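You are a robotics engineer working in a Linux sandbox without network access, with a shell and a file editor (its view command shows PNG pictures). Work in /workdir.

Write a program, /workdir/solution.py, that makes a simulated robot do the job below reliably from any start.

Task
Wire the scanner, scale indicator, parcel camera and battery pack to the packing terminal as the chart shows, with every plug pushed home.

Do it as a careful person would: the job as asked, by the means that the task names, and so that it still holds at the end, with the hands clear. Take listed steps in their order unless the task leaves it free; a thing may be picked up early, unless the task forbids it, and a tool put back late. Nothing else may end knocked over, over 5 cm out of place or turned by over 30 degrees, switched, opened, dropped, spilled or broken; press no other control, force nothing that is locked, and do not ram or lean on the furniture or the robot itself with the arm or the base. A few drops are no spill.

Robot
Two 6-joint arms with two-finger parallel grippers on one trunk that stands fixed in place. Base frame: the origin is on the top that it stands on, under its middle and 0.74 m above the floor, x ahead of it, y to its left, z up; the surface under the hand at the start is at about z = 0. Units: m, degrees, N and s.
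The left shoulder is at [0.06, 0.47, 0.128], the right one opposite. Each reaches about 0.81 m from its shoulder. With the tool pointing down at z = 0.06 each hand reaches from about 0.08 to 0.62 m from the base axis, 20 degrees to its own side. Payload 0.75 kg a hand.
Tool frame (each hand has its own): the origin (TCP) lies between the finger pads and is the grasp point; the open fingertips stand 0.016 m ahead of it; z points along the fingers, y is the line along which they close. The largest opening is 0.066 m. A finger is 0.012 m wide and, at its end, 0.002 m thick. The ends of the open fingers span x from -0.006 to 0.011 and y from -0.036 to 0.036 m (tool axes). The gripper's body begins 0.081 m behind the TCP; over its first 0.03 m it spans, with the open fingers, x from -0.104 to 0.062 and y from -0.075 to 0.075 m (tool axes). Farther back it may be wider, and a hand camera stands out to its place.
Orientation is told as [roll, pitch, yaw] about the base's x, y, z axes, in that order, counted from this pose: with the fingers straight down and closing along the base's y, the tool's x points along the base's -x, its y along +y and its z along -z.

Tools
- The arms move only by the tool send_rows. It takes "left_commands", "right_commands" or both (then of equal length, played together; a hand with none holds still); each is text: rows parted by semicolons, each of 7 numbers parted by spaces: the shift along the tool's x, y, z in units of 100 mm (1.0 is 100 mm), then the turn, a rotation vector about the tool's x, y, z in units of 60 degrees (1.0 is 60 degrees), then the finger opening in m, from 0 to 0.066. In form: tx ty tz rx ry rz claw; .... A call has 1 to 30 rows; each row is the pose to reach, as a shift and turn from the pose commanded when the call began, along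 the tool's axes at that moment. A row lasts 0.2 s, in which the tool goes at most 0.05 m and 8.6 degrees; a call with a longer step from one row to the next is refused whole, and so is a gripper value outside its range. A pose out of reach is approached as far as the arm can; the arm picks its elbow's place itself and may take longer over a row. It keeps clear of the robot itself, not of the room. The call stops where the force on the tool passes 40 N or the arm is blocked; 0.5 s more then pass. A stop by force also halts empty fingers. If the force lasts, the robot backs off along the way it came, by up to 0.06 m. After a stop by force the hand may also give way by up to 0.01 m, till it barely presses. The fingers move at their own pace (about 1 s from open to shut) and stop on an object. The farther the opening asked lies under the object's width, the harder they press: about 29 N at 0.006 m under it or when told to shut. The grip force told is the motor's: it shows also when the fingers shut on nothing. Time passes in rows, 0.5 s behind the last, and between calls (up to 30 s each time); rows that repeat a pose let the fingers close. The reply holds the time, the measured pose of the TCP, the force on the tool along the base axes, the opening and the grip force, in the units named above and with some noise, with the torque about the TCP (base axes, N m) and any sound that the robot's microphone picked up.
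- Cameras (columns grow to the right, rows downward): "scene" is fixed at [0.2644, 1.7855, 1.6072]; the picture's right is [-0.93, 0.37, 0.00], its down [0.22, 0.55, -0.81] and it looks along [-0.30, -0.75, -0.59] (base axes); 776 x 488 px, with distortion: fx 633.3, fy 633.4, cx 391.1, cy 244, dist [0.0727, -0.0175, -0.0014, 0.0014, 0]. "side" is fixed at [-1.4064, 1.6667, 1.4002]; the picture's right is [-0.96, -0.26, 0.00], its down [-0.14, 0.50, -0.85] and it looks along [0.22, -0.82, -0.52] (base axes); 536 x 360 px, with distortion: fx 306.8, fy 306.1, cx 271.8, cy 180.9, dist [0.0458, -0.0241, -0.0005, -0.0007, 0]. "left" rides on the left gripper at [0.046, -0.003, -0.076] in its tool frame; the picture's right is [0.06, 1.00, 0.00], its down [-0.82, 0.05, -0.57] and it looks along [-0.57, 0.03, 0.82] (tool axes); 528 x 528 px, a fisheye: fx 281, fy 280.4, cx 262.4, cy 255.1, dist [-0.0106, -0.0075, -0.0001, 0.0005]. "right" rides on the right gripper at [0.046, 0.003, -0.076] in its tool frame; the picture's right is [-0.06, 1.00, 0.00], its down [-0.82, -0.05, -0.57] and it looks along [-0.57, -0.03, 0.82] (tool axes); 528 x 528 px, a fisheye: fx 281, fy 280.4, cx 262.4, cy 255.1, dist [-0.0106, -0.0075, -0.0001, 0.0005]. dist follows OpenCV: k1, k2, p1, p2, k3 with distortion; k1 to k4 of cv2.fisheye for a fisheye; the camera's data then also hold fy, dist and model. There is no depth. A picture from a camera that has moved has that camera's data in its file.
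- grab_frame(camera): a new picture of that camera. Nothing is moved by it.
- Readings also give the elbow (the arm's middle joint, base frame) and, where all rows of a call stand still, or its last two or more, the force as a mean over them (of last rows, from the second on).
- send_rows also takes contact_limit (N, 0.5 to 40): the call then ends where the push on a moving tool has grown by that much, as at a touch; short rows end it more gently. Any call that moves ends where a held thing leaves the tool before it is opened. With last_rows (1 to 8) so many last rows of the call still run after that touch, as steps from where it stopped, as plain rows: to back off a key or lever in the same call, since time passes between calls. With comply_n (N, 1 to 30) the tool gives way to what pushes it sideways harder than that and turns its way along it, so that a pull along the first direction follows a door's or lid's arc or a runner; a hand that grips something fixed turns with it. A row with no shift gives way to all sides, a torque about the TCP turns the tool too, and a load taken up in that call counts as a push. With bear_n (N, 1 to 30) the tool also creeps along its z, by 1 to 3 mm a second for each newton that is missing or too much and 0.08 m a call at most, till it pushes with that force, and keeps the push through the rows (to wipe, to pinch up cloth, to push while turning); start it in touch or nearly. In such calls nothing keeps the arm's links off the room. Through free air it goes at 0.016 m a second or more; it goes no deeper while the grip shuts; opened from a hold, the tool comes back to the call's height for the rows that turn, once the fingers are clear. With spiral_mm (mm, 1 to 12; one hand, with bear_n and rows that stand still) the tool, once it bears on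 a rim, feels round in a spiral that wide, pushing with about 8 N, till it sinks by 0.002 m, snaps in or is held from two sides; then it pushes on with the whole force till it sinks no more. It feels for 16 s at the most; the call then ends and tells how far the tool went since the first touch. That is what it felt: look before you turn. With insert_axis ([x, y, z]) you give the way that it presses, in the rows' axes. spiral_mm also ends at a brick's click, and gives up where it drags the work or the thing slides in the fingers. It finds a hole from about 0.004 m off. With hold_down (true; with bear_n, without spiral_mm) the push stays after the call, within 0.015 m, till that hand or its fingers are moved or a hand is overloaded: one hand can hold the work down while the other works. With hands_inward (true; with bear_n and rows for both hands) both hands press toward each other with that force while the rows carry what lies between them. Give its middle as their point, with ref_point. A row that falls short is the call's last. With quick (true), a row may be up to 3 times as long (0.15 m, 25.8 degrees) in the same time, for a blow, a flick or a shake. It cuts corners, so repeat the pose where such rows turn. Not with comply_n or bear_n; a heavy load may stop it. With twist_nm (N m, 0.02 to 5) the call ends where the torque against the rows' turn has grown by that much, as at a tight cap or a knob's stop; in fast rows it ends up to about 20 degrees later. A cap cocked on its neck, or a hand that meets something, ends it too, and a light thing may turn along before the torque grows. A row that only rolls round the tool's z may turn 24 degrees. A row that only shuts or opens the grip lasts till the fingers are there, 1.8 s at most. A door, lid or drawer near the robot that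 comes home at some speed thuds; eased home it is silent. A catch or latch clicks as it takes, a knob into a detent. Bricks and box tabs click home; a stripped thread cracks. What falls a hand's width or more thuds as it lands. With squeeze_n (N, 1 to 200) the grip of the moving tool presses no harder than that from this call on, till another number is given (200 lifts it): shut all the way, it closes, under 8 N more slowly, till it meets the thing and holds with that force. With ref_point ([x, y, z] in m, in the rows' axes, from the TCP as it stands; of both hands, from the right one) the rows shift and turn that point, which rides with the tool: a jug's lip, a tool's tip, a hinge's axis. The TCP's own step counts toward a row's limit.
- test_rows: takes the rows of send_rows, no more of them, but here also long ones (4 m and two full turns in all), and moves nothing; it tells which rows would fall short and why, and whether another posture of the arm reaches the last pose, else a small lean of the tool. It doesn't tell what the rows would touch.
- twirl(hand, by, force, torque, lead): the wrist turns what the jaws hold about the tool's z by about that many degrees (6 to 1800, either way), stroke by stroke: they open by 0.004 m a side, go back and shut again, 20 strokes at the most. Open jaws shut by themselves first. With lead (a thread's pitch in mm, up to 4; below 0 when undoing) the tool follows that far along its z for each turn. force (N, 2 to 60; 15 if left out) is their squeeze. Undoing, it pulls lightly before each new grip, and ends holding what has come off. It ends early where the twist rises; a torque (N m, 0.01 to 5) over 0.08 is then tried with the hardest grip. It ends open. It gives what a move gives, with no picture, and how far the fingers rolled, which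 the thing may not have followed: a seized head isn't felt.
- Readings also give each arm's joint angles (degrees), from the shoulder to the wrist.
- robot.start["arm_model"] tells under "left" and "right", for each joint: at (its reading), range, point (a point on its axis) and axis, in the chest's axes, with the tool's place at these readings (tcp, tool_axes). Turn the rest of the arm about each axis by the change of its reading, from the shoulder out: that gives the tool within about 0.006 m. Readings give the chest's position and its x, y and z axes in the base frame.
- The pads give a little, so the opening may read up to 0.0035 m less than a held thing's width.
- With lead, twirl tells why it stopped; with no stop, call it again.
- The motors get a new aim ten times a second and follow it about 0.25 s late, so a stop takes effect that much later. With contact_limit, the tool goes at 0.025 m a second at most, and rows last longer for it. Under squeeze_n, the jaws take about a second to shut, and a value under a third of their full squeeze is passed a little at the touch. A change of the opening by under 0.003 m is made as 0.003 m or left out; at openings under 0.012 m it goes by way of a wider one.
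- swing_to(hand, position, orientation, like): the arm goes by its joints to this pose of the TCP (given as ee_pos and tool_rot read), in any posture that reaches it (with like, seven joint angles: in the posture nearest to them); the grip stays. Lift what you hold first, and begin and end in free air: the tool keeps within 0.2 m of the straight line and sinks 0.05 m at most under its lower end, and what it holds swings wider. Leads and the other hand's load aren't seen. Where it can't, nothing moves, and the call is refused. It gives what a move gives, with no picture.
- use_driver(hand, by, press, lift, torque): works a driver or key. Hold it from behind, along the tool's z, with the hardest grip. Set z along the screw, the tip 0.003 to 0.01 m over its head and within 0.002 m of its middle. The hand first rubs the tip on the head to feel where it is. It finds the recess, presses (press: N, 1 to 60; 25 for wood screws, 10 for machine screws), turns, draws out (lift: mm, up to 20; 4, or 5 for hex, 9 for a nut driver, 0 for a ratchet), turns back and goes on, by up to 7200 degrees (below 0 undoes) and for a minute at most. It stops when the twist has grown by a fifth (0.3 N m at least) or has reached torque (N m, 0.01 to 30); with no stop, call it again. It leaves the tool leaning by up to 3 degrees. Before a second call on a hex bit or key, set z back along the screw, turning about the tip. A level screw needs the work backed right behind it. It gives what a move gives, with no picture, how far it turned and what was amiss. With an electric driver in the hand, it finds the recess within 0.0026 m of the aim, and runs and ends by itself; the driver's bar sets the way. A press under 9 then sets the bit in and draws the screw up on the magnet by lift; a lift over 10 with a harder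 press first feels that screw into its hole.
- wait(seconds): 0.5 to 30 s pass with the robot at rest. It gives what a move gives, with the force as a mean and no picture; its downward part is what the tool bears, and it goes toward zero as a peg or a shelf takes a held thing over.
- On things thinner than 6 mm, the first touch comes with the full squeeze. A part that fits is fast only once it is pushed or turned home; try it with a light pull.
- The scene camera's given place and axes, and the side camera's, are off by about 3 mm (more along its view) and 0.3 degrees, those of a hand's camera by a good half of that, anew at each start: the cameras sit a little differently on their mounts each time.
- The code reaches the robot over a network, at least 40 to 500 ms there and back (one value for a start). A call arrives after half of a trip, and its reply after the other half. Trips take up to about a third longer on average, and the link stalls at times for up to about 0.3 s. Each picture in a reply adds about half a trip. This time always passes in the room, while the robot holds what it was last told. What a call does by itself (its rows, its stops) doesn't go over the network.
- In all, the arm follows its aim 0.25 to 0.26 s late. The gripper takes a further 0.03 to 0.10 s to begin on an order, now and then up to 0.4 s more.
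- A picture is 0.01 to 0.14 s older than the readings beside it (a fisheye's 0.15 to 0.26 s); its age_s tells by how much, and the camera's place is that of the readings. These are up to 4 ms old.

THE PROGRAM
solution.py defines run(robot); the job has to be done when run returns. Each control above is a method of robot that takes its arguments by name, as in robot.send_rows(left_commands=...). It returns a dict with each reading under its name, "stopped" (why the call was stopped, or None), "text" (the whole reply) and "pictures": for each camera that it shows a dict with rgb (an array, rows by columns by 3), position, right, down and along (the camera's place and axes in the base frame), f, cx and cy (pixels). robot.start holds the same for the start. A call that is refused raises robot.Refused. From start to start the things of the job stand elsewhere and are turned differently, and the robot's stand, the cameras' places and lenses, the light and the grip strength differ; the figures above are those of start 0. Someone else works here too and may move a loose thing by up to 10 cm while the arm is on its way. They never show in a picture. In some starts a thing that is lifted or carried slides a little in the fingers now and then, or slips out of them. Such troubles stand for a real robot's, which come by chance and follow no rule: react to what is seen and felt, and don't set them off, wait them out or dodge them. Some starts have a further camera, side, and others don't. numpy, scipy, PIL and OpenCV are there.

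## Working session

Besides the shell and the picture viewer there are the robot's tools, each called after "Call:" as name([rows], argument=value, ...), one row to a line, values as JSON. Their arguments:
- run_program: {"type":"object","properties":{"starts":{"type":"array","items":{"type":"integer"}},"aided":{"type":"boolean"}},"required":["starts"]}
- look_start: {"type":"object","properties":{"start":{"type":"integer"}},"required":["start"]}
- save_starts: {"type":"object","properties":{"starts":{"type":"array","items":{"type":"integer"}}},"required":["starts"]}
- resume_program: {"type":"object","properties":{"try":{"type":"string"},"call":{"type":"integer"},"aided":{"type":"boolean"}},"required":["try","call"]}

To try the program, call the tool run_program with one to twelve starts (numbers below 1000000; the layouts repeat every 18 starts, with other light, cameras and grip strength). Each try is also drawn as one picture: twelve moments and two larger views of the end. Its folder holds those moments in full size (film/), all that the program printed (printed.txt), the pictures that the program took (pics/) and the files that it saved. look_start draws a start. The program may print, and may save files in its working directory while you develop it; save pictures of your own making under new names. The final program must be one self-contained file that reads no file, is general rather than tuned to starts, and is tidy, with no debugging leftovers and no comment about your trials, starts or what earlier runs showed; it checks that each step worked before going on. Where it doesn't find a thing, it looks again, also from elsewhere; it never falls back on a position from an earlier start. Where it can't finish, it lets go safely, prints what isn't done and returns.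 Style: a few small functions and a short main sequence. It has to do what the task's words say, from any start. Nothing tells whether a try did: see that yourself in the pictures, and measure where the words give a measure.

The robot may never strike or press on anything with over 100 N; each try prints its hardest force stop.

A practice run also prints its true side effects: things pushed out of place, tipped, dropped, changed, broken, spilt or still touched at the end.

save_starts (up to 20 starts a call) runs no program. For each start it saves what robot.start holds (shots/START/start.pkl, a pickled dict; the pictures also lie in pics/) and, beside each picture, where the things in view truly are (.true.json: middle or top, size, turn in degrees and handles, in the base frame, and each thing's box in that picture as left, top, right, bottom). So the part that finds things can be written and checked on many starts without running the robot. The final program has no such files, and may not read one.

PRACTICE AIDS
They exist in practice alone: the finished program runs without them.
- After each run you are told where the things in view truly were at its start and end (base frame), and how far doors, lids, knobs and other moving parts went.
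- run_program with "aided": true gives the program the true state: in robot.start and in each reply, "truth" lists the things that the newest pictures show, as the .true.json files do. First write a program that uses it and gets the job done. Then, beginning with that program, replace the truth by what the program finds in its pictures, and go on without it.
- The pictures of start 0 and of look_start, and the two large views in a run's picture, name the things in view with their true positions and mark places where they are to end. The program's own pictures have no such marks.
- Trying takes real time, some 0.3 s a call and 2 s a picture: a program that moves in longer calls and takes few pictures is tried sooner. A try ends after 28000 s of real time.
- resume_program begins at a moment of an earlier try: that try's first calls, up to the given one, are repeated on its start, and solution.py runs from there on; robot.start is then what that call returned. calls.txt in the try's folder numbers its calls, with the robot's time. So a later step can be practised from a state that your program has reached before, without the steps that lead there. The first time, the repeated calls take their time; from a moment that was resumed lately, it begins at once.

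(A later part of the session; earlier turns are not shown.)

```bash
cd /workdir && wc -l dev/core.py dev/plugs.py dev/arm.py dev/job.py && cat dev/core.py
```

```text
  374 dev/core.py
  199 dev/plugs.py
  159 dev/arm.py
  600 dev/job.py
 1332 total
from functools import lru_cache

import cv2
import numpy as np
from scipy.spatial.transform import Rotation

MM, DEG = 0.001, np.pi / 180
DOWN = np.diag([-1.0, 1.0, -1.0])
SOCKET_Z = 32 * MM
LABELS = [  # text, y, z, letter height (mm), +1 for light print and -1 for dark
    ("DATA", 264.3, 48.7, 8.65, -1), ("SCANNER", 264.8, 12.7, 8.47, -1),
    ("DATA", 164.6, 48.7, 8.65, -1), ("SCALE", 164.9, 12.75, 8.47, -1),
    ("SCALE", 75.0, 48.8, 8.25, 1), ("SCANNER", 25.0, 48.8, 5.61, 1),
    ("POWER", -25.1, 48.85, 7.43, 1), ("CAMERA", -74.8, 48.9, 6.42, 1),
    ("PACKING TERMINAL", -0.2, 12.75, 8.48, 1),
    ("DATA", -165.0, 48.75, 8.65, -1), ("CAMERA", -164.8, 12.8, 8.47, -1),
    ("OUTPUT", -264.7, 48.8, 6.84, 1), ("BATTERY", -265.0, 12.85, 8.7, 1)]
MOUTHS = [  # y, width, height (mm), round, rimmed
    (265, 13.2, 5.5, 0, 0), (165, 4.6, 4.6, 1, 0), (75, 5.4, 5.4, 1, 1), (25, 14.0, 6.5, 0, 1),
    (-25, 7.4, 7.4, 1, 1), (-75, 13.7, 10.0, 0, 1), (-165, 13.0, 9.3, 0, 0), (-265, 7.4, 7.4, 1, 1)]
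GLYPHS = {  # advance, left and right end of the ink, where a capital is 1409 high
    "A": (1479, 51, 1425), "B": (1479, 137, 1386), "C": (1479, 84, 1423), "D": (1479, 137, 1393),
    "E": (1366, 137, 1286), "G": (1593, 84, 1467), "I": (569, 137, 432), "K": (1479, 137, 1460),
    "L": (1251, 137, 1188), "M": (1706, 137, 1569), "N": (1479, 137, 1341), "O": (1593, 84, 1507),
    "P": (1366, 137, 1296), "R": (1479, 137, 1437), "S": (1366, 59, 1286), "T": (1251, 23, 1229),
    "U": (1479, 123, 1353), "W": (1933, 2, 1931), "Y": (1366, 35, 1333), " ": (569, 0, 0)}
KERNING = {"AT": -152, "TA": -152, "PA": -152, "RY": -76}
INK_STEP = 0.06 * MM


# ---------------------------------------------------------------- poses and cameras

def frame(position=(0, 0, 0), rotation=np.eye(3)):
    pose = np.eye(4)
    pose[:3, :3], pose[:3, 3] = rotation, position
    return pose


def inverse(pose):
    return frame(-pose[:3, :3].T @ pose[:3, 3], pose[:3, :3].T)


def turn(vector):
    return cv2.Rodrigues(np.asarray(vector, float))[0]


def step(twist):
    """The pose that a shift and a rotation vector lead to."""
    return frame(twist[:3], turn(twist[3:]))


def between(a, b):
    """Shift and rotation vector from pose a to pose b, in a's axes."""
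    d = inverse(a) @ b
    return np.r_[d[:3, 3], Rotation.from_matrix(d[:3, :3]).as_rotvec()]


def apply(pose, points):
    return np.asarray(points) @ pose[:3, :3].T + pose[:3, 3]


def square(columns):
    u, _, vt = np.linalg.svd(np.transpose(columns))
    return u @ vt


def tool_pose(position, angles):
    return frame(position, Rotation.from_euler("xyz", angles, degrees=True).as_matrix() @ DOWN)


def heading(pose):
    """The turn of a plug or a tool about the vertical."""
    return np.arctan2(-pose[0, 1], pose[1, 1])


def wrapped(angle):
    return (angle + np.pi) % (2 * np.pi) - np.pi


def apart(a, b):
    """The level distance between two poses."""
    return np.linalg.norm((a - b)[:2, 3])


def slopes(function, x, delta=1e-6):
    """A function's value and its Jacobian at x."""
    value = function(x)
    return value, np.array([(function(x + d) - value) / delta for d in np.eye(len(x)) * delta]).T


class View:
    """A fisheye picture of a hand camera; pose is where the camera is held to be."""

    def __init__(self, picture):
        self.rgb = picture["rgb"].astype(np.float32)
        self.grey = self.rgb.mean(2)
        self.focal = np.array([picture["f"], picture["fy"]])
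        self.centre = np.array([picture["cx"], picture["cy"]])
        self.bend = np.r_[np.asarray(picture["dist"])[::-1], 1.0]
        self.pose = frame(picture["position"], square([picture[k] for k in ("right", "down", "along")]))

    def project(self, points, pose=None):
        pose = self.pose if pose is None else pose
        p = (np.asarray(points) - pose[:3, 3]) @ pose[:3, :3]
        radius = np.hypot(p[..., 0], p[..., 1]) + 1e-12
        angle = np.arctan2(radius, p[..., 2])
        scale = angle * np.polyval(self.bend, angle ** 2) / radius
        return p[..., :2] * scale[..., None] * self.focal + self.centre

    def shows(self, pixels):
        size = self.grey.shape[0]
        return ((np.linalg.norm(pixels - size / 2, axis=-1) < 0.53 * size)
                & (pixels.min(-1) > 4) & (pixels.max(-1) < size - 5))

    @staticmethod
    def sample(image, pixels):
        return cv2.remap(image, pixels.astype(np.float32), None, cv2.INTER_CUBIC)


# ---------------------------------------------------------------- print on the device fronts

def letter_strokes(letter):
    sheet = np.zeros((400, 400), np.uint8)
    cv2.putText(sheet, letter, (40, 340), cv2.FONT_HERSHEY_SIMPLEX, 12, 255, 1)
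    points = np.argwhere(sheet)[:, ::-1]
    return (points - (points.min(0) + points.max(0)) / 2) / np.maximum(np.ptp(points, axis=0), 1)


def draw_word(text, height):
    """A word in bold type, centred in its picture, and each letter's ends from that centre."""
    unit = height / 1409
    starts = np.cumsum([0] + [GLYPHS[c][0] + KERNING.get(text[i:i + 2], 0) for i, c in enumerate(text)])
    ends = np.array([np.add(GLYPHS[c][1:], x) for c, x in zip(text, starts)]) * unit
    ends -= (ends[0, 0] + ends[-1, 1]) / 2
    half = (np.array([ends[-1, 1], height / 2]) / INK_STEP + 100).astype(int)
    sheet = np.zeros(2 * half[::-1] + 1, np.float32)
    for letter, (left, right) in zip(text, ends):
        if letter != " ":
            size = [max(right - left - 295 * unit, 0), (1209 if letter in "CGOS" else 1169) * unit]
            at = np.round((letter_strokes(letter) * size + [(left + right) / 2, 0]) / INK_STEP + half)
            sheet[at[:, 1].astype(int), at[:, 0].astype(int)] = 1
    pen = [int(width * unit / INK_STEP) | 1 for width in (290, 240)]
    return cv2.dilate(sheet, cv2.getStructuringElement(cv2.MORPH_ELLIPSE, pen)), ends


class Mark:
    """A patch of a device front whose place in the row's frame is known."""

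    def __init__(self, ink, y, z, size, offset=0.0):
        self.ink, self.size, self.offset = ink, np.array(size), offset
        self.point = np.array([0, y - offset, z])

    @lru_cache(None)
    def template(self, grain):
        width, height = (self.size / grain).astype(int) | 1
        across, down = np.meshgrid(np.arange(width) - width // 2, np.arange(height) - height // 2)
        at = np.dstack([across * grain + self.offset, down * grain]) / INK_STEP
        soft = cv2.GaussianBlur(self.ink, (0, 0), 0.9 * grain / INK_STEP)
        return View.sample(soft, at + np.array(self.ink.shape[::-1]) // 2)

    def find(self, view, reach, least):
        """The pixel at which the mark shows within reach of its expected place, or None."""
        pixels = view.project(self.point + np.array([[0, 0, 0], [0, MM, 0], [0, 0, MM]]))
        seen_grain = MM / np.sqrt(abs(np.linalg.det(pixels[1:] - pixels[0])) + 1e-9)
        if not view.shows(pixels[0]) or seen_grain > 1.6 * MM:
            return None
        grain = (0.3 if seen_grain < 0.42 * MM else 0.5 if seen_grain < 0.8 * MM else 0.8) * MM
        template, spare = self.template(grain), int(reach / grain) + 2
        front = front_picture(view, self.point, np.array(template.shape) // 2 + spare, grain)
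        score, shift = summit(cv2.matchTemplate(front, template, cv2.TM_CCOEFF_NORMED))
        return view.project(self.point - np.r_[0, shift] * grain) if score > least else None


@lru_cache(None)
def marks(whole_words):
    """The labels as whole words, or in pairs of letters together with the sockets' mouths."""
    found = []
    for text, y, z, height, sign in LABELS:
        ink, ends = draw_word(text, height * MM)
        for part in np.array_split(ends, 1 if whole_words else len(text) // 2):
            left, right = part[0, 0], part[-1, 1]
            size = (right - left + 2 * MM, (height + 4) * MM)
            found.append(Mark(ink * sign, y * MM, z * MM, size, (left + right) / 2))
    across, down = np.meshgrid(*[np.arange(-250, 251) * INK_STEP / MM] * 2)
    for y, width, height, is_round, rimmed in [] if whole_words else MOUTHS:
        out = (np.hypot(across, down) - width / 2 if is_round
               else np.maximum(abs(across) - width / 2, abs(down) - height / 2))
        ink = (abs(out) < 0.4) * 1.0 if rimmed else (out < 0) * -1.0
        found.append(Mark(ink.astype(np.float32), y * MM, SOCKET_Z, ((width + 5) * MM, (height + 5) * MM)))
    return found


def front_picture(view, middle, half, grain):
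    """The plane of the device fronts seen square on, half = (rows, columns) round its middle."""
    across, down = np.meshgrid(np.arange(-half[1], half[1] + 1), np.arange(-half[0], half[0] + 1))
    return view.sample(view.grey, view.project(middle - np.dstack([0 * down, across, down]) * grain))


def summit(scores):
    """The best score and its place from the map's middle, to a fraction of a cell."""
    _, best, _, (i, j) = cv2.minMaxLoc(scores)
    if not (0 < i < scores.shape[1] - 1 and 0 < j < scores.shape[0] - 1):
        return 0.0, np.zeros(2)
    fraction = [(a - c) / (2 * (a - 2 * b + c) - 1e-9) for a, b, c in (scores[j, i - 1:i + 2], scores[j - 1:j + 2, i])]
    return best, np.add([i, j], fraction) - np.array(scores.shape[::-1]) // 2


def fit_camera(view, prior, spread, pairs, noise):
    """Fits the view's pose to (point, pixel) pairs; gives its covariance and the pairs that agree."""
    points, pixels = (np.array(side) for side in zip(*pairs))
    twist, belief = between(prior, view.pose), np.linalg.inv(spread)
    for scale in np.geomspace(8, 2 * noise, 9):
        miss, jacobian = slopes(lambda t: (view.project(points, prior @ step(t)) - pixels).ravel(), twist)
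        distance = np.hypot(miss[::2], miss[1::2])
        weight = np.repeat((2 / scale) ** 2 / (1 + (distance / scale) ** 2) ** 2, 2)
        information = belief + (jacobian.T * weight) @ jacobian
        twist = twist - np.linalg.solve(information, jacobian.T @ (weight * miss) + belief @ twist)
    view.pose = prior @ step(twist)
    return np.linalg.inv(information), int((distance < 4 * noise).sum())


def register(view, prior, spread):
    """Corrects the view's pose by the print that it shows; gives the covariance and the marks used."""
    doubt = 3 * np.sqrt(np.trace(spread[:3, :3]) + 0.02 * np.trace(spread[3:, 3:]))
    stages = [(True, min(doubt, 25 * MM), 0.55, 1.0)] if doubt > 8 * MM else []
    for whole_words, reach, least, noise in stages + [(False, 5 * MM, 0.75, 0.4), (False, 1.5 * MM, 0.78, 0.2)]:
        pairs = [(mark.point, mark.find(view, reach, least)) for mark in marks(whole_words)]
        pairs = [pair for pair in pairs if pair[1] is not None]
        left, agreed = fit_camera(view, prior, spread, pairs, noise) if pairs else (spread, 0)
    if agreed < (3 if stages else 1):
        view.pose, left, agreed = prior, spread, 0
    return left, agreed


# ---------------------------------------------------------------- arm geometry and calibration

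class Chain:
    """Kinematics of one arm in the base frame, with joint angles in radians."""

    def __init__(self, model, chest):
        self.used = [i for i, axis in enumerate(model["axis"]) if any(axis)]
        axes = np.array(model["axis"])[self.used]
        self.axes = axes / np.linalg.norm(axes, axis=1)[:, None]
        self.points = np.array(model["point"])[self.used] + chest
        self.zero = np.array(model["at"])[self.used] * DEG
        self.limits = np.array(model["range"])[self.used].T * DEG
        self.home = frame(np.add(model["tcp"], chest), square(model["tool_axes"]))

    def links(self, joints):
        poses = [np.eye(4)]
        for axis, point, angle in zip(self.axes, self.points, joints - self.zero):
            rotation = turn(axis * angle)
            poses.append(poses[-1] @ frame(point - rotation @ point, rotation))
        return np.array(poses[1:])

    def forward(self, joints):
        return self.links(joints)[-1] @ self.home

    def jacobian(self, joints, point=(0, 0, 0)):
        """Motion of a point of the tool for each joint: shift and turn in the base's axes."""
        links = self.links(joints)
        axes = np.einsum("jab,jb->ja", links[:, :3, :3], self.axes)
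        pivots = np.einsum("jab,jb->ja", links[:, :3, :3], self.points) + links[:, :3, 3]
        return np.hstack([np.cross(axes, apply(links[-1] @ self.home, point) - pivots), axes]).T

    def solve(self, goal, joints):
        """The joints nearest to the given ones that reach the goal, and whether they do."""
        weights = np.array([1, 1, 1, 0.1, 0.1, 0.1])
        for _ in range(40):
            pose = self.forward(joints)
            miss = (between(pose, goal).reshape(2, 3) @ pose[:3, :3].T).ravel() * weights
            if abs(miss).max() < 2e-6:
                break
            jacobian = self.jacobian(joints) * weights[:, None]
            change = np.linalg.solve(jacobian.T @ jacobian + 1e-5 * np.eye(6), jacobian.T @ miss)
            joints = joints + change / max(1, abs(change).max() / 0.3)
        return joints, abs(miss).max() < 0.2 * MM

    def match(self, pose, joints):
        """The coarsely read joints, refined by the finely read pose."""
        weights = np.array([1, 1, 1, 0.1, 0.1, 0.1]) / (0.1 * MM)
        now = self.forward(joints)
        miss = (between(now, pose).reshape(2, 3) @ now[:3, :3].T).ravel() * weights
        jacobian = self.jacobian(joints) * weights[:, None]
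        return joints + np.linalg.solve(jacobian.T @ jacobian + np.eye(6) / (0.1 * DEG) ** 2, jacobian.T @ miss)


class Calibration:
    """Kalman filter for the row's place and for how far each arm truly is from its readings."""

    ROW = [15 * MM, 15 * MM, 3 * DEG]
    ARM = np.r_[np.array([1, 0.7, 0.9, 2.5, 2.5, 3.5, 1, 1.5]) * DEG, [1.3 * MM] * 3, [0.2 * DEG] * 3, [1.5 * MM] * 3]
    PLAY = np.r_[[0.4 * MM] * 3, [0.2 * DEG] * 3]

    def __init__(self):
        spread = np.r_[self.ROW, self.ARM, self.PLAY, self.ARM, self.PLAY]
        self.state, self.covariance = np.zeros(len(spread)), np.diag(spread ** 2)
        size = len(self.ARM) + len(self.PLAY)
        self.slots = {hand: np.r_[0:3, 3 + i * size:3 + (i + 1) * size] for i, hand in enumerate(("left", "right"))}

    def row(self):
        return step(np.r_[self.state[:2], 0, 0, 0, self.state[2]])

    def tool(self, arm, joints, values=None):
        """The tool's true pose in the row's frame at these joint readings."""
        v = self.state[self.slots[arm.hand]] if values is None else values
        true = joints + v[3:9]
        true[1:3] += v[9:11] * arm.chain.jacobian(joints)[2, 1:3]
        row = step(np.r_[v[:2], 0, 0, 0, v[2]] - np.r_[v[17:20], 0, 0, 0])
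        return inverse(row) @ arm.chain.forward(true) @ step(v[20:26])

    def mount(self, arm, values=None):
        v = self.state[self.slots[arm.hand]] if values is None else values
        return arm.mount @ step(v[11:17])

    def loosen(self, arm, travel):
        """The unmodelled part of the error changes as the arm moves."""
        play, kept = self.slots[arm.hand][-6:], np.exp(-0.05 - travel / (60 * MM))
        self.state[play] *= kept
        self.covariance[play] *= kept
        self.covariance[:, play] *= kept
        self.covariance[play, play] += (1 - kept ** 2) * self.PLAY ** 2

    def expect(self, arm):
        slots = self.slots[arm.hand]

        def camera(values):
            return self.tool(arm, arm.joints, values) @ self.mount(arm, values)

        pose = camera(self.state[slots])
        gain = np.zeros((6, len(self.state)))
        gain[:, slots] = slopes(lambda values: between(pose, camera(values)), self.state[slots])[1]
        return pose, gain, gain @ self.covariance @ gain.T

    def update(self, arm, view, start=None):
        """Places the view in the row's frame and learns from it; gives the marks that it showed."""
        prior, gain, spread = self.expect(arm)
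        view.pose = prior if start is None else start
        left, agreed = register(view, prior, spread)
        blend = self.covariance @ gain.T @ np.linalg.inv(spread)
        self.state += blend @ between(prior, view.pose)
        self.covariance -= blend @ (spread - left) @ blend.T
        return agreed


def row_guesses(view):
    """Distinct places of the row at which single labels show in the view, best first."""
    grain, scored, guesses = 1.0 * MM, [], []
    camera = view.pose[:3, 3]
    for x in camera[0] + np.geomspace(0.1, 0.45, 22):
        middle = np.array([x, camera[1], SOCKET_Z])
        front = front_picture(view, middle, (60, 300), grain)
        for mark in marks(True):
            score, (across, down) = summit(cv2.matchTemplate(front, mark.template(grain), cv2.TM_CCOEFF_NORMED))
            if score > 0.55 and abs(middle[2] - down * grain - mark.point[2]) < 35 * MM:
                scored.append((score, x, middle[1] - across * grain - mark.point[1]))
    for _, x, y in sorted(scored, reverse=True):
        if all(np.hypot(x - other[0], y - other[1]) > 20 * MM for other in guesses):
            guesses.append(np.array([x, y, 0]))
    return guesses[:8]


def find_row(calibration, arm, view):
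    """Starts an arm's calibration from a guess that enough of the print agrees with; tells if there is one."""
    expected, _, spread = calibration.expect(arm)
    for roll in np.array([0, 5, -5, 10, -10]) * DEG:
        view.pose = rolled = expected @ inverse(arm.mount) @ step([0, 0, 0, 0, 0, roll]) @ arm.mount
        for guess in row_guesses(view):
            view.pose = frame(-guess) @ rolled
            if register(view, view.pose, spread)[1] >= 10:
                if not calibration.state.any():
                    calibration.state[:2] = guess[:2]
                return calibration.update(arm, view, view.pose) >= 10
    return False
```

```bash
cd /workdir && cat dev/plugs.py dev/arm.py
```

```text
from core import *
from collections import namedtuple
from itertools import product
# ---------------------------------------------------------------- plugs in pictures

Lead = namedtuple("Lead", "name half tip sockets hue contrast")
LEADS = [  # half the plug's body, its tip's length, y of the device's and the terminal's socket, colour
    Lead("yellow", (15 * MM, 9 * MM, 6 * MM), 9 * MM, (265 * MM, 25 * MM), (0.5, -0.92), (0.4, 0.6, -1.0)),
    Lead("white", (15 * MM, 6 * MM, 6 * MM), 14 * MM, (165 * MM, 75 * MM), (0.3, 0.11), (1.0, -0.3, 0.0)),
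    Lead("blue", (15 * MM, 9 * MM, 7 * MM), 13 * MM, (-165 * MM, -75 * MM), (-0.2, 0.7), (-0.3, -0.7, 1.0)),
    Lead("red", (15 * MM, 6.5 * MM, 6.5 * MM), 10 * MM, (-265 * MM, -25 * MM), (1.35, 0.06), (1.0, -0.6, -0.4))]
SOCKETS = {socket: lead for lead in LEADS for socket in lead.sockets}
CABLE_LENGTH, CABLE_RADIUS = 0.36, 2 * MM
ROUNDING = 2 * MM
RELIEF = np.array([[-15, 4.0], [-25, 2.8]]) * MM  # place along the plug and radius, at both ends


class Colours:
    """A view's colours against the table's, and which lead each pixel may belong to."""

    def __init__(self, view):
        self.view, self.masks, self.contrasts = view, {}, {}
        grid = np.mgrid[-0.3:-0.01:0.01, -0.4:0.4:0.01, 0:1].reshape(3, -1).T
        pixels = view.project(grid)
        table = view.sample(view.rgb, pixels[view.shows(pixels)][None])[0]
        green = table[table[:, 1] > 1.2 * table[:, 0] + 3]
        self.ratio = view.rgb / np.median(green if len(green) > 30 else table, axis=0).astype(np.float32)
        soft = np.log(cv2.GaussianBlur(self.ratio, (0, 0), 0.8) + 0.03)
        hue = soft[..., ::2] - soft[..., 1:2]
        distances = [np.linalg.norm(hue - lead.hue, axis=2) for lead in LEADS]
        nearest, bright = np.argmin(distances, axis=0), soft.max(2)
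        self.bare = np.float32((np.linalg.norm(hue, axis=2) < 0.17) & (bright > -0.55))
        for i, lead in enumerate(LEADS):
            telling = bright > 0.3 if lead.name == "white" else (distances[i] < np.linalg.norm(hue, axis=2)) & (bright > -0.5)
            self.masks[lead.name] = ((nearest == i) & telling).astype(np.uint8)

    def share(self, mask, points):
        """The share of these points (the last axis but one) that show within the mask."""
        pixels = self.view.project(points)
        return np.mean(self.view.sample(np.float32(mask), pixels) * self.view.shows(pixels), axis=-1)

    def solid(self, *leads):
        """Where these leads show, without the thin fringes in which two colours blend."""
        return sum(cv2.morphologyEx(self.masks[lead.name], cv2.MORPH_OPEN, np.ones((3, 3))) for lead in leads)

    def ridge(self, lead):
        return cv2.GaussianBlur(np.float32(self.masks[lead.name]), (0, 0), 2.0)

    def contrast(self, lead):
        if lead not in self.contrasts:
            self.contrasts[lead] = cv2.GaussianBlur(self.ratio @ np.float32(lead.contrast), (0, 0), 0.6)
        return self.contrasts[lead]


def unit(vectors):
    return vectors / (np.linalg.norm(vectors, axis=-1, keepdims=True) + 1e-12)


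def outline(lead, eye):
    """Points on the plug's outline as seen from eye, with outward normals, all in the plug's frame."""
    core, centres, normals = np.array(lead.half) - ROUNDING, [], []
    for axis, first, second in product(range(3), (-1, 1), (-1, 1)):
        middle, along = core * np.roll([0, first, second], axis), np.eye(3)[axis]
        facing = np.delete((eye - middle) * middle, axis) > 0
        if facing[0] != facing[1]:
            normal = unit(np.cross(along, eye - middle))
            for share in np.linspace(-0.9, 0.9, 11 if axis == 0 else 7):
                centres.append(middle + share * core * along)
                normals.append(normal * np.sign(normal @ middle))
    for angle in np.arange(10, 360, 20) * DEG:
        normal = turn(unit(eye) * angle) @ unit(np.cross(eye, [1, 0, 0]))
        centres.append(core * np.sign(normal))
        normals.append(unit(normal - unit(eye - centres[-1]) * (normal @ unit(eye - centres[-1]))))
    normals = np.array(normals)
    points = centres + ROUNDING * normals
    places = np.linspace(*RELIEF[:, 0], 8)
    tail, radii = np.outer(places, [1, 0, 0]), np.interp(-places, -RELIEF[:, 0], RELIEF[:, 1])[:, None]
    clear = np.all(np.linalg.norm(np.cross(unit(points - eye), (tail - eye)[:, None]), axis=2) > radii + 0.6 * MM, axis=0)
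    sides = np.repeat(np.outer([-1, 1], unit(np.cross([1, 0, 0], eye))), 6, axis=0)
    flanks = np.tile(tail[1:-1], (2, 1)) + np.tile(radii[1:-1], (2, 1)) * sides
    spans = np.sort((np.outer([-1, 1], np.add(lead.half, 0.6 * MM))[:, None] - eye) / (flanks - eye + 1e-9), axis=0)
    free = spans[0].max(1) > spans[1].min(1)
    return np.vstack([points[clear], flanks[free]]), np.vstack([normals[clear], sides[free]])


def edges(colours, lead, pose, reach):
    """Outline points, their directions in the picture, the edge's pixels and whether one was found."""
    view = colours.view
    points, normals = outline(lead, apply(inverse(pose), view.pose[:3, 3]))
    pixels = view.project(apply(pose, points))
    outward = unit(view.project(apply(pose, points + 0.2 * MM * normals)) - pixels)
    offsets = np.arange(-reach - 3, reach + 3.1, 0.5)
    profile = view.sample(colours.contrast(lead), pixels[:, None] + offsets[:, None] * outward[:, None])
    fall = profile[:, 5:-7] - profile[:, 7:-5]
    beyond = np.maximum(profile[:, 12:] - sum(lead.contrast), 0)
    merit = (fall - 0.3 * beyond) * np.exp(-0.5 * (offsets[6:-6] / reach) ** 2)
    peak = np.zeros(fall.shape, bool)
    peak[:, 1:-1] = (fall[:, 1:-1] >= fall[:, :-2]) & (fall[:, 1:-1] > fall[:, 2:])
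    rows, best = np.arange(len(points)), np.where(peak, merit, -9)[:, 1:-1].argmax(1) + 1
    a, b, c = (fall[rows, best + i] for i in (-1, 0, 1))
    shift = 0.2 + offsets[6:-6][best] + 0.25 * np.clip((a - c) / (a - 2 * b + c - 1e-9), -1, 1)
    found = peak[rows, best] & (merit[rows, best] > 0.04) & view.shows(pixels)
    return points, outward, pixels + shift[:, None] * outward, found


def fit_plug(colours, lead, prior, spread, reaches=(8, 5, 3, 2)):
    """The plug's pose that fits its outline best, and the share of the outline that agrees."""
    view, twist, belief = colours.view, np.zeros(6), np.diag(np.asarray(spread) ** -2.0)
    for reach in reaches:
        points, outward, pixels, found = edges(colours, lead, prior @ step(twist), reach)
        for scale in (reach / 2, reach / 3, reach / 4):
            miss, jacobian = slopes(lambda t: ((view.project(apply(prior @ step(t), points)) - pixels) * outward).sum(1), twist)
            weight = found * (1.5 / scale) ** 2 / (1 + (miss / scale) ** 2) ** 2
            twist = twist - np.linalg.solve(belief + (jacobian.T * weight) @ jacobian, jacobian.T @ (weight * miss) + belief @ twist)
    return prior @ step(twist), float(np.mean(found & (abs(miss) < 0.8)))


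def lying(lead, x, y, heading, on_edge=False):
    return frame([x, y, lead.half[1 if on_edge else 2]], turn([0, 0, heading]) @ turn([on_edge * np.pi / 2, 0, 0]))


def on_open_table(points):
    """Whether these places lie before the devices or beside them."""
    return (points[..., 0] < -8 * MM) | (abs(points[..., 1]) > 310 * MM)


def thick_spots(colours, lead):
    """Places over the table where the lead's colour is too wide to be its cable."""
    view = colours.view
    grid = np.mgrid[-0.42:0.1:0.002, -0.55:0.55:0.002, 0:1][..., 0].transpose(1, 2, 0) + [0, 0, lead.half[2]]
    pixels, distance = view.project(grid), np.linalg.norm(grid - view.pose[:3, 3], axis=2)
    width = view.sample(cv2.distanceTransform(colours.masks[lead.name], cv2.DIST_L2, 5), pixels) * distance / view.focal[0]
    width = cv2.GaussianBlur(width * view.shows(pixels) * on_open_table(grid) * (distance < 0.42), (0, 0), 1.5)
    spots = (width == cv2.dilate(width, np.ones((17, 17)))) & (width > 3.2 * MM) & (width < 14 * MM)
    return grid[spots][np.argsort(-width[spots])][:6]


def rough_pose(colours, lead, spot):
    """The lying pose round the spot at which the lead's colour fills the body and not its surroundings."""
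    view, (length, width, height) = colours.view, lead.half
    body = np.array(list(product(np.linspace(-0.85, 0.85, 6), (-0.7, 0, 0.7), (-0.7, 0.8)))) * lead.half
    tail = np.outer([-20 * MM, -23 * MM, -26 * MM, -30 * MM], [1, 0, 0])
    round_it = np.array([(x, s * (width + 5 * MM), 0) for x in np.linspace(-25, 20, 8) * MM for s in (-1, 1)]
                        + [(length + d * MM, y * width, height) for d in (4, 8) for y in (-0.6, 0, 0.6)])
    weights = np.r_[[1 / len(body)] * len(body), [0.3 / len(tail)] * len(tail), [-0.7 / len(round_it)] * len(round_it)]
    poses = [lying(lead, *spot[:2], heading) @ frame([x * MM, y * MM, 0])
             for heading in np.arange(0, 360, 10) * DEG for x in range(-9, 10, 3) for y in (-2, 0, 2)]
    points = np.vstack([body, tail, round_it])
    mask = cv2.GaussianBlur(np.float32(colours.masks[lead.name]), (0, 0), 1.0)
    return poses[(view.sample(mask, view.project([apply(pose, points) for pose in poses])) @ weights).argmax()]


ON_TABLE = np.r_[5 * MM, 5 * MM, 0.7 * MM, 1.5 * DEG, 1.5 * DEG, 15 * DEG]


def lying_plugs(colours, lead):
    """Pose and agreement of each plug of this lead that the view shows on the table, best first."""
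    fits = []
    for spot in thick_spots(colours, lead):
        rough = rough_pose(colours, lead, spot)
        both_ways = [fit_plug(colours, lead, rough @ frame(rotation=turn([0, 0, angle])), ON_TABLE) for angle in (0, np.pi)]
        fits.append(max(both_ways, key=lambda fit: fit[1] + 0.04 * fit[0][0, 0]))
    return sorted(fits, key=lambda fit: -fit[1])


def cable_behind(colours, lead, plug, most):
    """Places on the cable of a lying plug, 10 mm apart and heading toward it, as far as it can be followed."""
    ridge, stretch = colours.ridge(lead), np.outer([0, 3, 6], [MM, 0, 0])
    tail = frame([*plug[:2, 3], CABLE_RADIUS], turn([0, 0, heading(plug)]))
    paths = [(0.0, [tail @ step([0, 0, 0, 0, 0, angle]) @ frame([-20 * MM, 0, 0])], []) for angle in np.radians([0, -12, 12, 180])]
    for _ in range(most):
        grown = []
        for (score, places, seen), bend in product(paths, np.radians([0, -8, 8, -17, 17, -28, 28])):
            place = places[-1] @ step([0, 0, 0, 0, 0, bend]) @ frame([-10 * MM, 0, 0])
            share = colours.share(ridge, [apply(place, stretch)])[0]
            grown.append((score + share - 0.6 * bend ** 2, places + [place], seen + [share > 0.4]))
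        paths = sorted(grown, key=lambda path: -path[0])[:30]
    _, places, seen = paths[0]
    return places[1:1 + next((i for i in range(len(seen)) if not any(seen[i:i + 4])), len(seen))]


def onto_cable(colours, lead, place):
    """The place, shifted sideways and turned onto the cable that shows near it."""
    twists = np.array([(0, y, 0, 0, 0, angle) for y in np.arange(-20, 21) * MM for angle in np.arange(-24, 25, 3) * DEG])
    line = np.outer(np.linspace(-18, 12, 11), [MM, 0, 0])
    shares = colours.share(colours.ridge(lead), [apply(place @ step(twist), line) for twist in twists])
    return place @ step(twists[np.argmax(shares - abs(twists) @ [0, 8, 0, 0, 0, 0.2])])


def crossings(colours, lead, plug):
    """The other leads that lie across the cable of a lying plug, each with the point where it does."""
    sections = np.mgrid[0:10:2, -3:3.1:1, 0:1][..., 0].transpose(1, 2, 0) * MM
    found = []
    for place in cable_behind(colours, lead, plug, 15):
        points = apply(place, sections)
        hidden = colours.share(colours.solid(lead), points) < 0.1
        found += [(other, place) for other in LEADS
                  if other != lead and np.any(hidden & (colours.share(colours.solid(other), points) > 0.45))]
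    return found
from plugs import *
# ---------------------------------------------------------------- moving an arm

OPEN = 66 * MM
MOST_LAG = 7.0 * DEG  # the waist counts as blocked a little beyond this; a harder push has to slant
STIFFNESS = np.array([85, 260, 250, 75, 85, 50.0])  # N m for each radian that a joint is off its command


class Trouble(Exception):
    """A step did not work and has to be tried anew."""


def path_between(start, goal, stride):
    twist = between(start, goal)
    count = int(np.ceil(max(np.linalg.norm(twist[:3]) / stride, np.linalg.norm(twist[3:]) / (5 * DEG), 1)))
    return [start @ step(twist * i / count) for i in range(1, count + 1)]


class Arm:
    """One soft arm, steered by its tool's true pose in the row's frame."""

    def __init__(self, robot, hand, calibration):
        start = robot.start
        self.robot, self.hand, self.calibration = robot, hand, calibration
        self.chain = Chain(start["arm_model"][hand], start["chest position"])
        self.seen = tool_pose(start[hand + "_ee_pos"], start[hand + "_tool_rot"])
        self.mount = inverse(self.seen) @ View(start["pictures"][hand]).pose
        self.slack, self.bias, self.opening, self.centre, self.snapped = np.zeros(6), np.zeros(6), OPEN, 0.0, False
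        self.read(start)
        self.command = self.joints

    def read(self, reply):
        before, self.seen = self.seen, tool_pose(reply[self.hand + "_ee_pos"], reply[self.hand + "_tool_rot"])
        self.joints = self.chain.match(self.seen, np.array(reply[self.hand + "_joint angles"])[self.chain.used] * DEG)
        self.width, self.force = reply[self.hand + "_width"], np.array(reply[self.hand + "_ft_force"])
        self.snapped |= "snap" in str(reply.get("heard"))
        moved = between(before, self.seen)
        self.calibration.loosen(self, np.linalg.norm(moved[:3]) + 0.1 * np.linalg.norm(moved[3:]))

    def pose(self):
        return self.calibration.tool(self, self.joints)

    def camera(self):
        return self.calibration.mount(self)

    def picture(self):
        return View(self.robot.grab_frame(camera=self.hand)["pictures"][self.hand])

    def look(self):
        view = self.picture()
        self.calibration.update(self, view)
        return view

    def posture(self, pose):
        """Rough joints for a pose of the base frame, with the elbow up and the wrist unturned."""
        out, sense = pose[:3, 3] - self.chain.points[0], self.chain.axes[0, 2]
        bearing = np.arctan2(out[1], out[0])
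        return np.array([sense * bearing, 0.2, 1.7, 0, 1.0, sense * wrapped(bearing - heading(pose))])

    def joints_for(self, goal, joints=None):
        """The readings at which the tool truly is at the goal."""
        if joints is None:
            joints = self.posture(self.calibration.row() @ goal)
        for _ in range(3):
            aim = self.chain.forward(joints) @ inverse(self.calibration.tool(self, joints)) @ goal
            joints, reached = self.chain.solve(aim, joints)
        low, high = self.chain.limits
        if not reached or np.any((joints < low + 2 * DEG) | (joints > high - 2 * DEG)):
            raise Trouble(f"the {self.hand} hand can't get there")
        return joints

    def strain(self, goal):
        """How awkward the goal is: 0 well within reach, 1 at a limit, near the shoulder or with a straight wrist."""
        try:
            joints = self.joints_for(goal)
        except Trouble:
            return np.inf
        low, high = self.chain.limits
        wrist = apply(self.chain.links(joints)[4], self.chain.points[4]) - self.chain.points[0]
        room = [np.minimum(joints - low, high - joints).min() / (12 * DEG) - 0.3, joints[2] / (40 * DEG) - 0.35,
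                joints[4] / (16 * DEG) - 0.3, (np.hypot(*wrist[:2]) - 0.11) / 0.04]
        return max(1 - min(room), 0)

    def give(self, joints):
        """How far each joint sags under its command, and how far its friction lets it lag."""
        levers = self.chain.jacobian(joints)[2] * [0, 1, 1, 0, 0, 0]
        wrist = self.chain.jacobian(joints, (0, 0, -0.12))[2] * [0, 0, 0, 1, 1, 0]
        sag = levers * [0, 2.2, 1.7, 0, 0, 0] + 8 * wrist
        return sag * DEG + self.bias, (np.array([0.2, 0.25, 0.38, 0.1, 0.08, 0.15]) + abs(levers) * [0, 0.75, 0, 0, 0, 0]) * DEG

    def call(self, control, command, **arguments):
        """Runs a control that is to leave the joints with this command."""
        try:
            reply = control(**arguments)
        except self.robot.Refused as refusal:
            raise Trouble(f"the {self.hand} arm refused: {refusal}")
        self.read(reply)
        self.command = command
        if reply["stopped"] or "out of reach" in reply["text"]:
            self.command = self.joints
            raise Trouble(f"the {self.hand} arm stopped: {reply['stopped'] or 'out of reach'}")

    def send(self, commands):
        """Plays these joint commands as rows, and lets the arm come to rest."""
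        now = self.chain.forward(self.command)
        twists = [between(now, self.chain.forward(command)) for command in commands + commands[-1:]]
        rows = [np.r_[twist[:3] / 0.1, twist[3:] / (60 * DEG), self.opening] for twist in twists]
        text = ";".join(" ".join(f"{value:.7f}" for value in row) for row in rows)
        self.call(self.robot.send_rows, commands[-1], **{self.hand + "_commands": text})

    def follow(self, stations):
        """Leads the joints through these readings, allowing for sag and friction."""
        joints, commands = self.joints, []
        for station in stations:
            sag, friction = self.give(station)
            self.slack = np.clip(self.slack + 8 * (station - joints), -friction, friction)
            commands.append(station + sag + self.slack)
            joints = station
        self.send(commands)
        self.bias += np.clip(0.4 * (joints - self.joints), -0.2 * DEG, 0.2 * DEG)

    def move(self, *goals, stride=25 * MM):
        stations, pose = [self.joints], self.pose()
        for goal in goals:
            for pose in path_between(pose, goal, stride):
                stations.append(self.joints_for(pose, stations[-1]))
        for first in range(1, len(stations), 28):
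            self.follow(stations[first:first + 28])

    def settle(self, goal):
        """Moves to a goal nearby, and again while the tool falls short of it."""
        for _ in range(3):
            self.move(goal, stride=6 * MM)
            if np.linalg.norm((self.pose() - goal)[:3, 3]) < 1.3 * MM:
                break

    def swing(self, pose):
        """Goes by the joints to a pose of the base frame."""
        joints = self.chain.solve(pose, self.posture(pose))[0]
        angles = Rotation.from_matrix(pose[:3, :3] @ DOWN).as_euler("xyz", degrees=True)
        self.call(self.robot.swing_to, joints, hand=self.hand, position=pose[:3, 3].tolist(),
                  orientation=angles.tolist(), like=np.insert(joints / DEG, 2, 0).tolist())
        sag, friction = self.give(self.joints)
        self.slack = np.clip(self.command - self.joints - sag, -friction, friction)

    def grip(self, opening):
        self.opening = opening
        self.send([self.command])

    def press(self, goal, point, force):
        """Commands the goal, and on top of it what makes the point of the tool push into the row with the force."""
        station, row = self.joints_for(goal, self.joints), self.calibration.row()
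        jacobian, (sag, friction) = self.chain.jacobian(station, point), self.give(station)
        way = self.joints_for(frame([2 * MM, 0, 0]) @ goal, station) - self.joints
        self.slack = np.clip(8 * way, -friction, friction) * (force > 0)
        ahead, aside = row[:3, :2].T @ jacobian[:3] / STIFFNESS
        lag = station + sag + self.slack + ahead * force - self.joints
        lag += aside * (np.clip(lag[0], -MOST_LAG, MOST_LAG) - lag[0]) / aside[0]
        self.send([self.command + (self.joints + lag - self.command) * share for share in (1 / 3, 2 / 3, 1)])
```

```bash
cd /workdir && sed -n 1,310p dev/job.py
```

```text
from arm import *
from collections import Counter
from contextlib import suppress
from itertools import permutations
from rec import dbg, show  # DBG
# ---------------------------------------------------------------- grasps

IN_HAND = np.r_[3 * MM, 2 * MM, 3 * MM, 0.5 * DEG, 8 * DEG, 0.5 * DEG]
IN_SOCKET = np.r_[5 * MM, 1 * MM, 0.3 * MM, 1 * DEG, 1 * DEG, 1 * DEG]
FINGERTIP = np.array([3, 0, 16]) * MM  # the middle of the fingers' end edge in the tool's frame
FIXTURES = np.array([  # boxes that the hands keep off: x from, y from, y to, z to (mm)
    (0, -305, 305, 64), (3, 232, 298, 130), (15, 128, 202, 100), (8, -190, -140, 125),  # the devices
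    (-230, -900, -340, 58)]) * MM  # the bench next to them, where other work stands


def flat(lead, pose):
    return lying(lead, pose[0, 3], pose[1, 3], heading(pose))


def seat(lead, socket, out=0.0):
    """The plug's pose in the socket, or that far out of it."""
    return frame([-lead.half[0] - out, socket, SOCKET_Z])


def above(pose, height):
    return frame([0, 0, height]) @ pose


def raised(pose, height, back=0.07):
    """The pose, moved to at least that height and that far from the devices."""
    return frame([min(-back - pose[0, 3], 0), 0, max(height - pose[2, 3], 0)]) @ pose


def gap(lead):
    return 2 * lead.half[1] + 14 * MM


def grasp_on(pitch, along=0.0):
    """The tool's pose on a plug, with the middle of the fingers' end edge just under its axis."""
    return tool_pose([along, 0, -0.5 * MM], [0, -pitch, 0]) @ frame(-FINGERTIP)


@lru_cache(None)
def hand_points(opening):
    fingers = [(x, side * (opening / 2 / MM + thick), z) for side in (-1, 1) for z, xs, thicks in (
        (16, (-2, 8), (2,)), (0, (-9, 11), (1, 8)), (-20, (-17, 0, 15), (3, 16)), (-40, (-25, 0, 20), (5, 23)),
        (-55, (-31, 0, 29), (6, 25))) for x in xs for thick in thicks]
    rail = product((-38, 28), np.linspace(-78, 78, 9), (-72, -100))
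    housings = [(x, y, z) for x, z in ((-97, -89), (-62, -108), (-122, -118), (50, -72), (60, -86)) for y in (-22, 0, 22)]
    return np.array(fingers + list(rail) + housings) * MM


def clearance(tool, opening, taken):
    """The least distance of the hand from the fixtures and from the plugs in their sockets."""
    boxes = [((x, left, -1), (1, right, z)) for x, left, right, z in FIXTURES]
    boxes += [((-42 * MM, y - 9 * MM, 24 * MM), (0, y + 9 * MM, 39 * MM)) for y in taken]
    low, high = np.array(boxes).transpose(1, 0, 2)[:, :, None]
    points = apply(tool, hand_points(opening))
    return np.linalg.norm(np.maximum(np.maximum(low - points, points - high), 0), axis=2).min()


def below(plug, socket):
    """Whether a plug in the socket, with its cable, would keep the hand from this loose one."""
    return abs(plug[1, 3] - socket) < 36 * MM


def bay(lead):
    """The y of the strip between two sockets in which a plug of the lead is in nobody's way."""
    return lead.sockets[0] - np.sign(lead.sockets[0]) * 48 * MM


def crowding(colours, lead, plug, start, end):
    """How much of the room beside and over this stretch of a plug is taken up by cables or other plugs."""
    length, width, height = lead.half
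    sides = product(np.linspace(start, end, 16), np.outer((-1, 1), np.array([4, 6, 8, 10]) * MM + width).ravel(), (0, 3 * MM))
    top = product(np.linspace(start, min(end, length - 5 * MM), 16), np.linspace(-0.6, 0.6, 5) * width, [height])
    return (colours.share(colours.solid(*LEADS), [apply(plug, list(sides))])[0]
            + colours.share(colours.solid(*set(LEADS) - {lead}), [apply(plug, list(top))])[0])


def clutter(colours, lead, spot):
    """The share of the table round this spot that isn't seen to be free for the lead's plug or cable."""
    length, width = lead.half[0] + 16 * MM, lead.half[1] + 11 * MM
    footprint = list(product(np.linspace(-length, length, 14), np.linspace(-width, width, 10), [0]))
    return 1 - colours.share(np.maximum(colours.bare, colours.masks[lead.name]), [apply(spot, footprint)])[0]


# ---------------------------------------------------------------- handling a plug

class Hold:
    """A plug between an arm's fingers; pose is the plug's in the tool's frame."""

    def __init__(self, arm, lead, plug):
        self.arm, self.lead, self.origin = arm, lead, raised(flat(lead, plug), 0)
        self.pose = inverse(arm.pose()) @ plug

    def plug(self):
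        return self.arm.pose() @ self.pose

    def depth(self):
        """How far the plug's tip is past the devices' front."""
        return self.plug()[0, 3] + self.lead.half[0] + self.lead.tip

    def overlap(self):
        """How far down the plug's sides the fingers reach."""
        return self.lead.half[2] - apply(inverse(self.pose), FINGERTIP)[2]

    def move(self, *goals, stride):
        self.arm.move(*[goal @ inverse(self.pose) for goal in goals], stride=stride)

    def measure(self):
        """Looks how the plug sits in the fingers."""
        arm, view = self.arm, self.arm.look()
        tool = view.pose @ inverse(arm.camera())
        squared = frame(self.pose[:3, 3], DOWN @ turn([0, np.arcsin(self.pose[2, 0]), 0]))
        plug, share = fit_plug(Colours(view), self.lead, tool @ squared, IN_HAND, (10, 6, 4, 3, 2))
        dbg("  held", show(inverse(plug) @ tool @ frame([.003, 0, .016], DOWN)), round(share, 2), "plug", show(plug), arm.width, truth=(self.lead, plug))  # DBG
        if share < 0.55 or abs(arm.width - 2 * self.lead.half[1] + 1 * MM) > 2 * MM:
            raise Trouble(f"the {self.lead.name} plug isn't held well")
        self.pose = inverse(tool) @ plug
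        arm.centre = self.pose[1, 3]

    def carry(self, goal):
        now = self.plug()
        self.move(above(now, 30 * MM), raised(now, 0.055, 0.06), raised(goal, 0.055, 0.06), goal, stride=15 * MM)

    def lay(self, goal):
        self.carry(above(goal, 10 * MM))
        self.measure()
        self.move(above(goal, 0.5 * MM), stride=5 * MM)

    def press(self, socket, depth, force):
        tip = apply(self.pose, [self.lead.half[0] + self.lead.tip, 0, 0])
        self.arm.press(seat(self.lead, socket, self.lead.tip - depth) @ inverse(self.pose), tip, force)

    def enter(self, socket):
        """Lines the plug up before the socket and leads its tip into the mouth."""
        before = seat(self.lead, socket, self.lead.tip + 9 * MM)
        for _ in range(6):
            self.move(before, stride=4 * MM)
            self.measure()
            if np.linalg.norm((self.plug() - before)[:3, 3]) < 3.5 * MM:
                break
        else:
            raise Trouble(f"the {self.lead.name} lead is caught")
        self.move(seat(self.lead, socket, self.lead.tip + 2 * MM), stride=2 * MM)
        dbg("  before", show(self.plug()))  # DBG
        self.arm.snapped = False
        self.press(socket, 1 * MM, 0.001)

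    def push(self, socket):
        """Pushes harder and harder till the plug has snapped in and goes no deeper, or shows itself stuck."""
        with suppress(Trouble):
            for force in (3, 6, 9, 12, 15, 18, 21, 24, 26, 28, 30, 32, 34, 37, 40):
                before = self.depth()
                self.press(socket, max(before, 0) + 0.5 * MM, force)
                depth = self.depth()
                dbg("  press", force, round(depth / MM, 1), self.arm.force, self.arm.snapped)  # DBG
                at_end = depth > self.lead.tip - 1.2 * MM and depth < before + 0.3 * MM
                if self.arm.snapped and (at_end or depth > self.lead.tip + 0.3 * MM or np.linalg.norm(self.arm.force) > 34):
                    break
                if force >= 9 and depth < (0.5 + force / 8) * MM:
                    break
        self.arm.press(self.arm.pose(), (0, 0, 0), 0)
        self.measure()

    def plug_in(self, socket):
        """Tries till the plug is past the socket's mouth."""
        self.carry(seat(self.lead, socket, self.lead.tip + 15 * MM))
        self.measure()
        for _ in range(5):
            self.enter(socket)
            self.push(socket)
            if self.depth() > 3 * MM:
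                return
        raise Trouble(f"the {self.lead.name} plug doesn't go into its socket")


# ---------------------------------------------------------------- both hands

class Hands:
    """The two arms, of which one at a time works over the table."""

    def __init__(self, robot):
        self.calibration = Calibration()
        self.arms = [Arm(robot, hand, self.calibration) for hand in ("left", "right")]
        self.active = self.hold = None

    def park(self, arm):
        side = np.sign(arm.chain.points[0, 1])
        if arm is self.active:
            with suppress(Trouble):
                arm.move(raised(arm.pose(), 0.14))
        arm.opening = OPEN
        arm.swing(tool_pose([0.30, 0.38 * side, 0.25], [0, -10, -10 * side]))
        if arm is self.active:
            self.active = None

    def go(self, arm, goal, opening=OPEN):
        """Brings an empty hand to the goal from above, with the other one out of the way."""
        if self.active is not arm:
            if self.active:
                self.park(self.active)
            self.active = arm
            arm.swing(self.calibration.row() @ raised(goal, 0.15))
        now = arm.pose()
        height = max(0.08, min(now[2, 3], goal[2, 3]))
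        arm.opening = opening
        arm.move(*([raised(now, height), raised(goal, height)] if apart(now, goal) > 30 * MM else []), goal)

    def locate_row(self):
        """Finds the devices with each hand's camera in turn."""
        for arm in self.arms:
            self.park(arm)
        for arm in self.arms:
            for x, y, pitch in ((0.29, 0.16, 30), (0.31, 0.06, 30), (0.33, 0.26, 25), (0.35, 0.16, 30), (0.25, 0.1, 35)):
                if arm.hand == "right":
                    x, y = apply(self.calibration.row(), [x - 0.45, y - 0.26, 0])[:2]
                with suppress(Trouble):
                    arm.swing(tool_pose([x, y, 0.13], [0, -pitch, 0]))
                    arm.grip(OPEN)
                    if find_row(self.calibration, arm, arm.picture()):
                        break
                dbg("row not found", arm.hand, x, y)  # DBG
            else:
                raise Trouble(f"the {arm.hand} camera doesn't find the devices")
            self.park(arm)

    def look_at(self, x, y, height=0.11, pitches=(5, 15, 25)):
        """A picture of this part of the table, by the arm that gets there best."""
        def cost(choice):
            arm, pitch, yaw = choice
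            return (arm.strain(tool_pose([x, y, height], [0, -pitch, yaw]))
                    + 0.2 * (arm is not self.active) + abs(pitch - pitches[0]) / 200 + abs(yaw) / 300)

        arm, pitch, yaw = min(product(self.arms, pitches, (0, -20, 20)), key=cost)
        if cost((arm, pitch, yaw)) > 1.3:
            raise Trouble("neither hand can look there")
        self.go(arm, tool_pose([x, y, height], [0, -pitch, yaw]))
        return Colours(arm.look())

    def way(self, lead, plug, goal, taken):
        """The best arm and pitch with which to take the plug to the goal, or None."""
        found = []
        for arm, pitch in product(self.arms, (22, 15, 30, 38, 5)):
            tools = [pose @ grasp_on(pitch) for pose in (plug, goal)]
            room = min(clearance(tool, gap(lead), taken) for tool in tools)
            strain = max(arm.strain(tool) for tool in tools) if room > 2 * MM else np.inf
            if strain < 1:
                found.append((strain + abs(pitch - 22) / 40 + max(1 - room / (8 * MM), 0) + 0.1 * (arm is not self.active), arm, pitch))
        return min(found, key=lambda way: way[0])[1:] if found else None

    def take(self, lead, plug, grasp, spread):
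        """Lowers the hand onto a plug right below it and grips it."""
        arm = self.active
        grasp = grasp @ frame([0, -arm.centre, 0])
        arm.move(above(plug, 12 * MM) @ grasp, stride=8 * MM)
        seen, share = fit_plug(Colours(arm.look()), lead, plug, spread, (12, 8, 5, 3, 2))
        dbg("  lying", show(seen), round(share, 2), truth=(lead, seen))  # DBG
        if share < 0.55:
            raise Trouble(f"the {lead.name} plug isn't seen well")
        goal = frame([*seen[:2, 3], plug[2, 3]], turn([0, 0, heading(seen)])) @ grasp
        arm.settle(goal)
        dbg("  down", (arm.pose() - goal)[:3, 3] / MM, arm.force)  # DBG
        if (arm.pose() - goal)[2, 3] > 4 * MM:
            self.release(lead)
            raise Trouble(f"something keeps the hand from the {lead.name} plug")
        self.hold = Hold(arm, lead, seen)
        arm.grip(0)
        self.hold.measure()
        return self.hold

    def release(self, lead):
        arm, self.hold = self.active, None
        with suppress(Trouble):
            arm.grip(gap(lead))
        arm.move(frame([-15 * MM, 0, 35 * MM]) @ arm.pose(), stride=12 * MM)

    def drag(self, cable, place, pull, arm, pitch):
        """Pinches a cable on the table and draws it along."""
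        grasp = above(grasp_on(pitch), -CABLE_RADIUS)
        self.go(arm, above(place, 40 * MM) @ grasp, gap(cable))
        for _ in range(2):
            place = onto_cable(Colours(arm.look()), cable, place)
            arm.settle(above(place, 40 * MM) @ grasp)
        arm.settle(above(place, 8 * MM) @ grasp)
        arm.move(place @ grasp, stride=4 * MM)
        arm.grip(0)
        dbg("  pinched", show(place, 1), show(arm.pose() @ frame(FINGERTIP, DOWN)), arm.width, arm.force)  # DBG
        arm.look()  # DBG
        if not 1 * MM < arm.width < 5 * MM:
            self.release(cable)
            raise Trouble(f"the fingers missed the {cable.name} cable")
        with suppress(Trouble):
            arm.move(above(place, 5 * MM) @ grasp, above(pull @ place, 5 * MM) @ grasp, stride=8 * MM)
        self.release(cable)


# ---------------------------------------------------------------- the job

Move = namedtuple("Move", "lead plug socket")


class Job:
    """What is known of the plugs and sockets, and the steps that get the plugs home."""

    def __init__(self, hands):
        self.hands, self.aim, self.failures, self.detours = hands, 0.0, Counter(), Counter()
        self.loose, self.unclear, self.awkward = {lead: [] for lead in LEADS}, [], []
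        self.taken, self.snapped, self.home = set(), set(), set()
```

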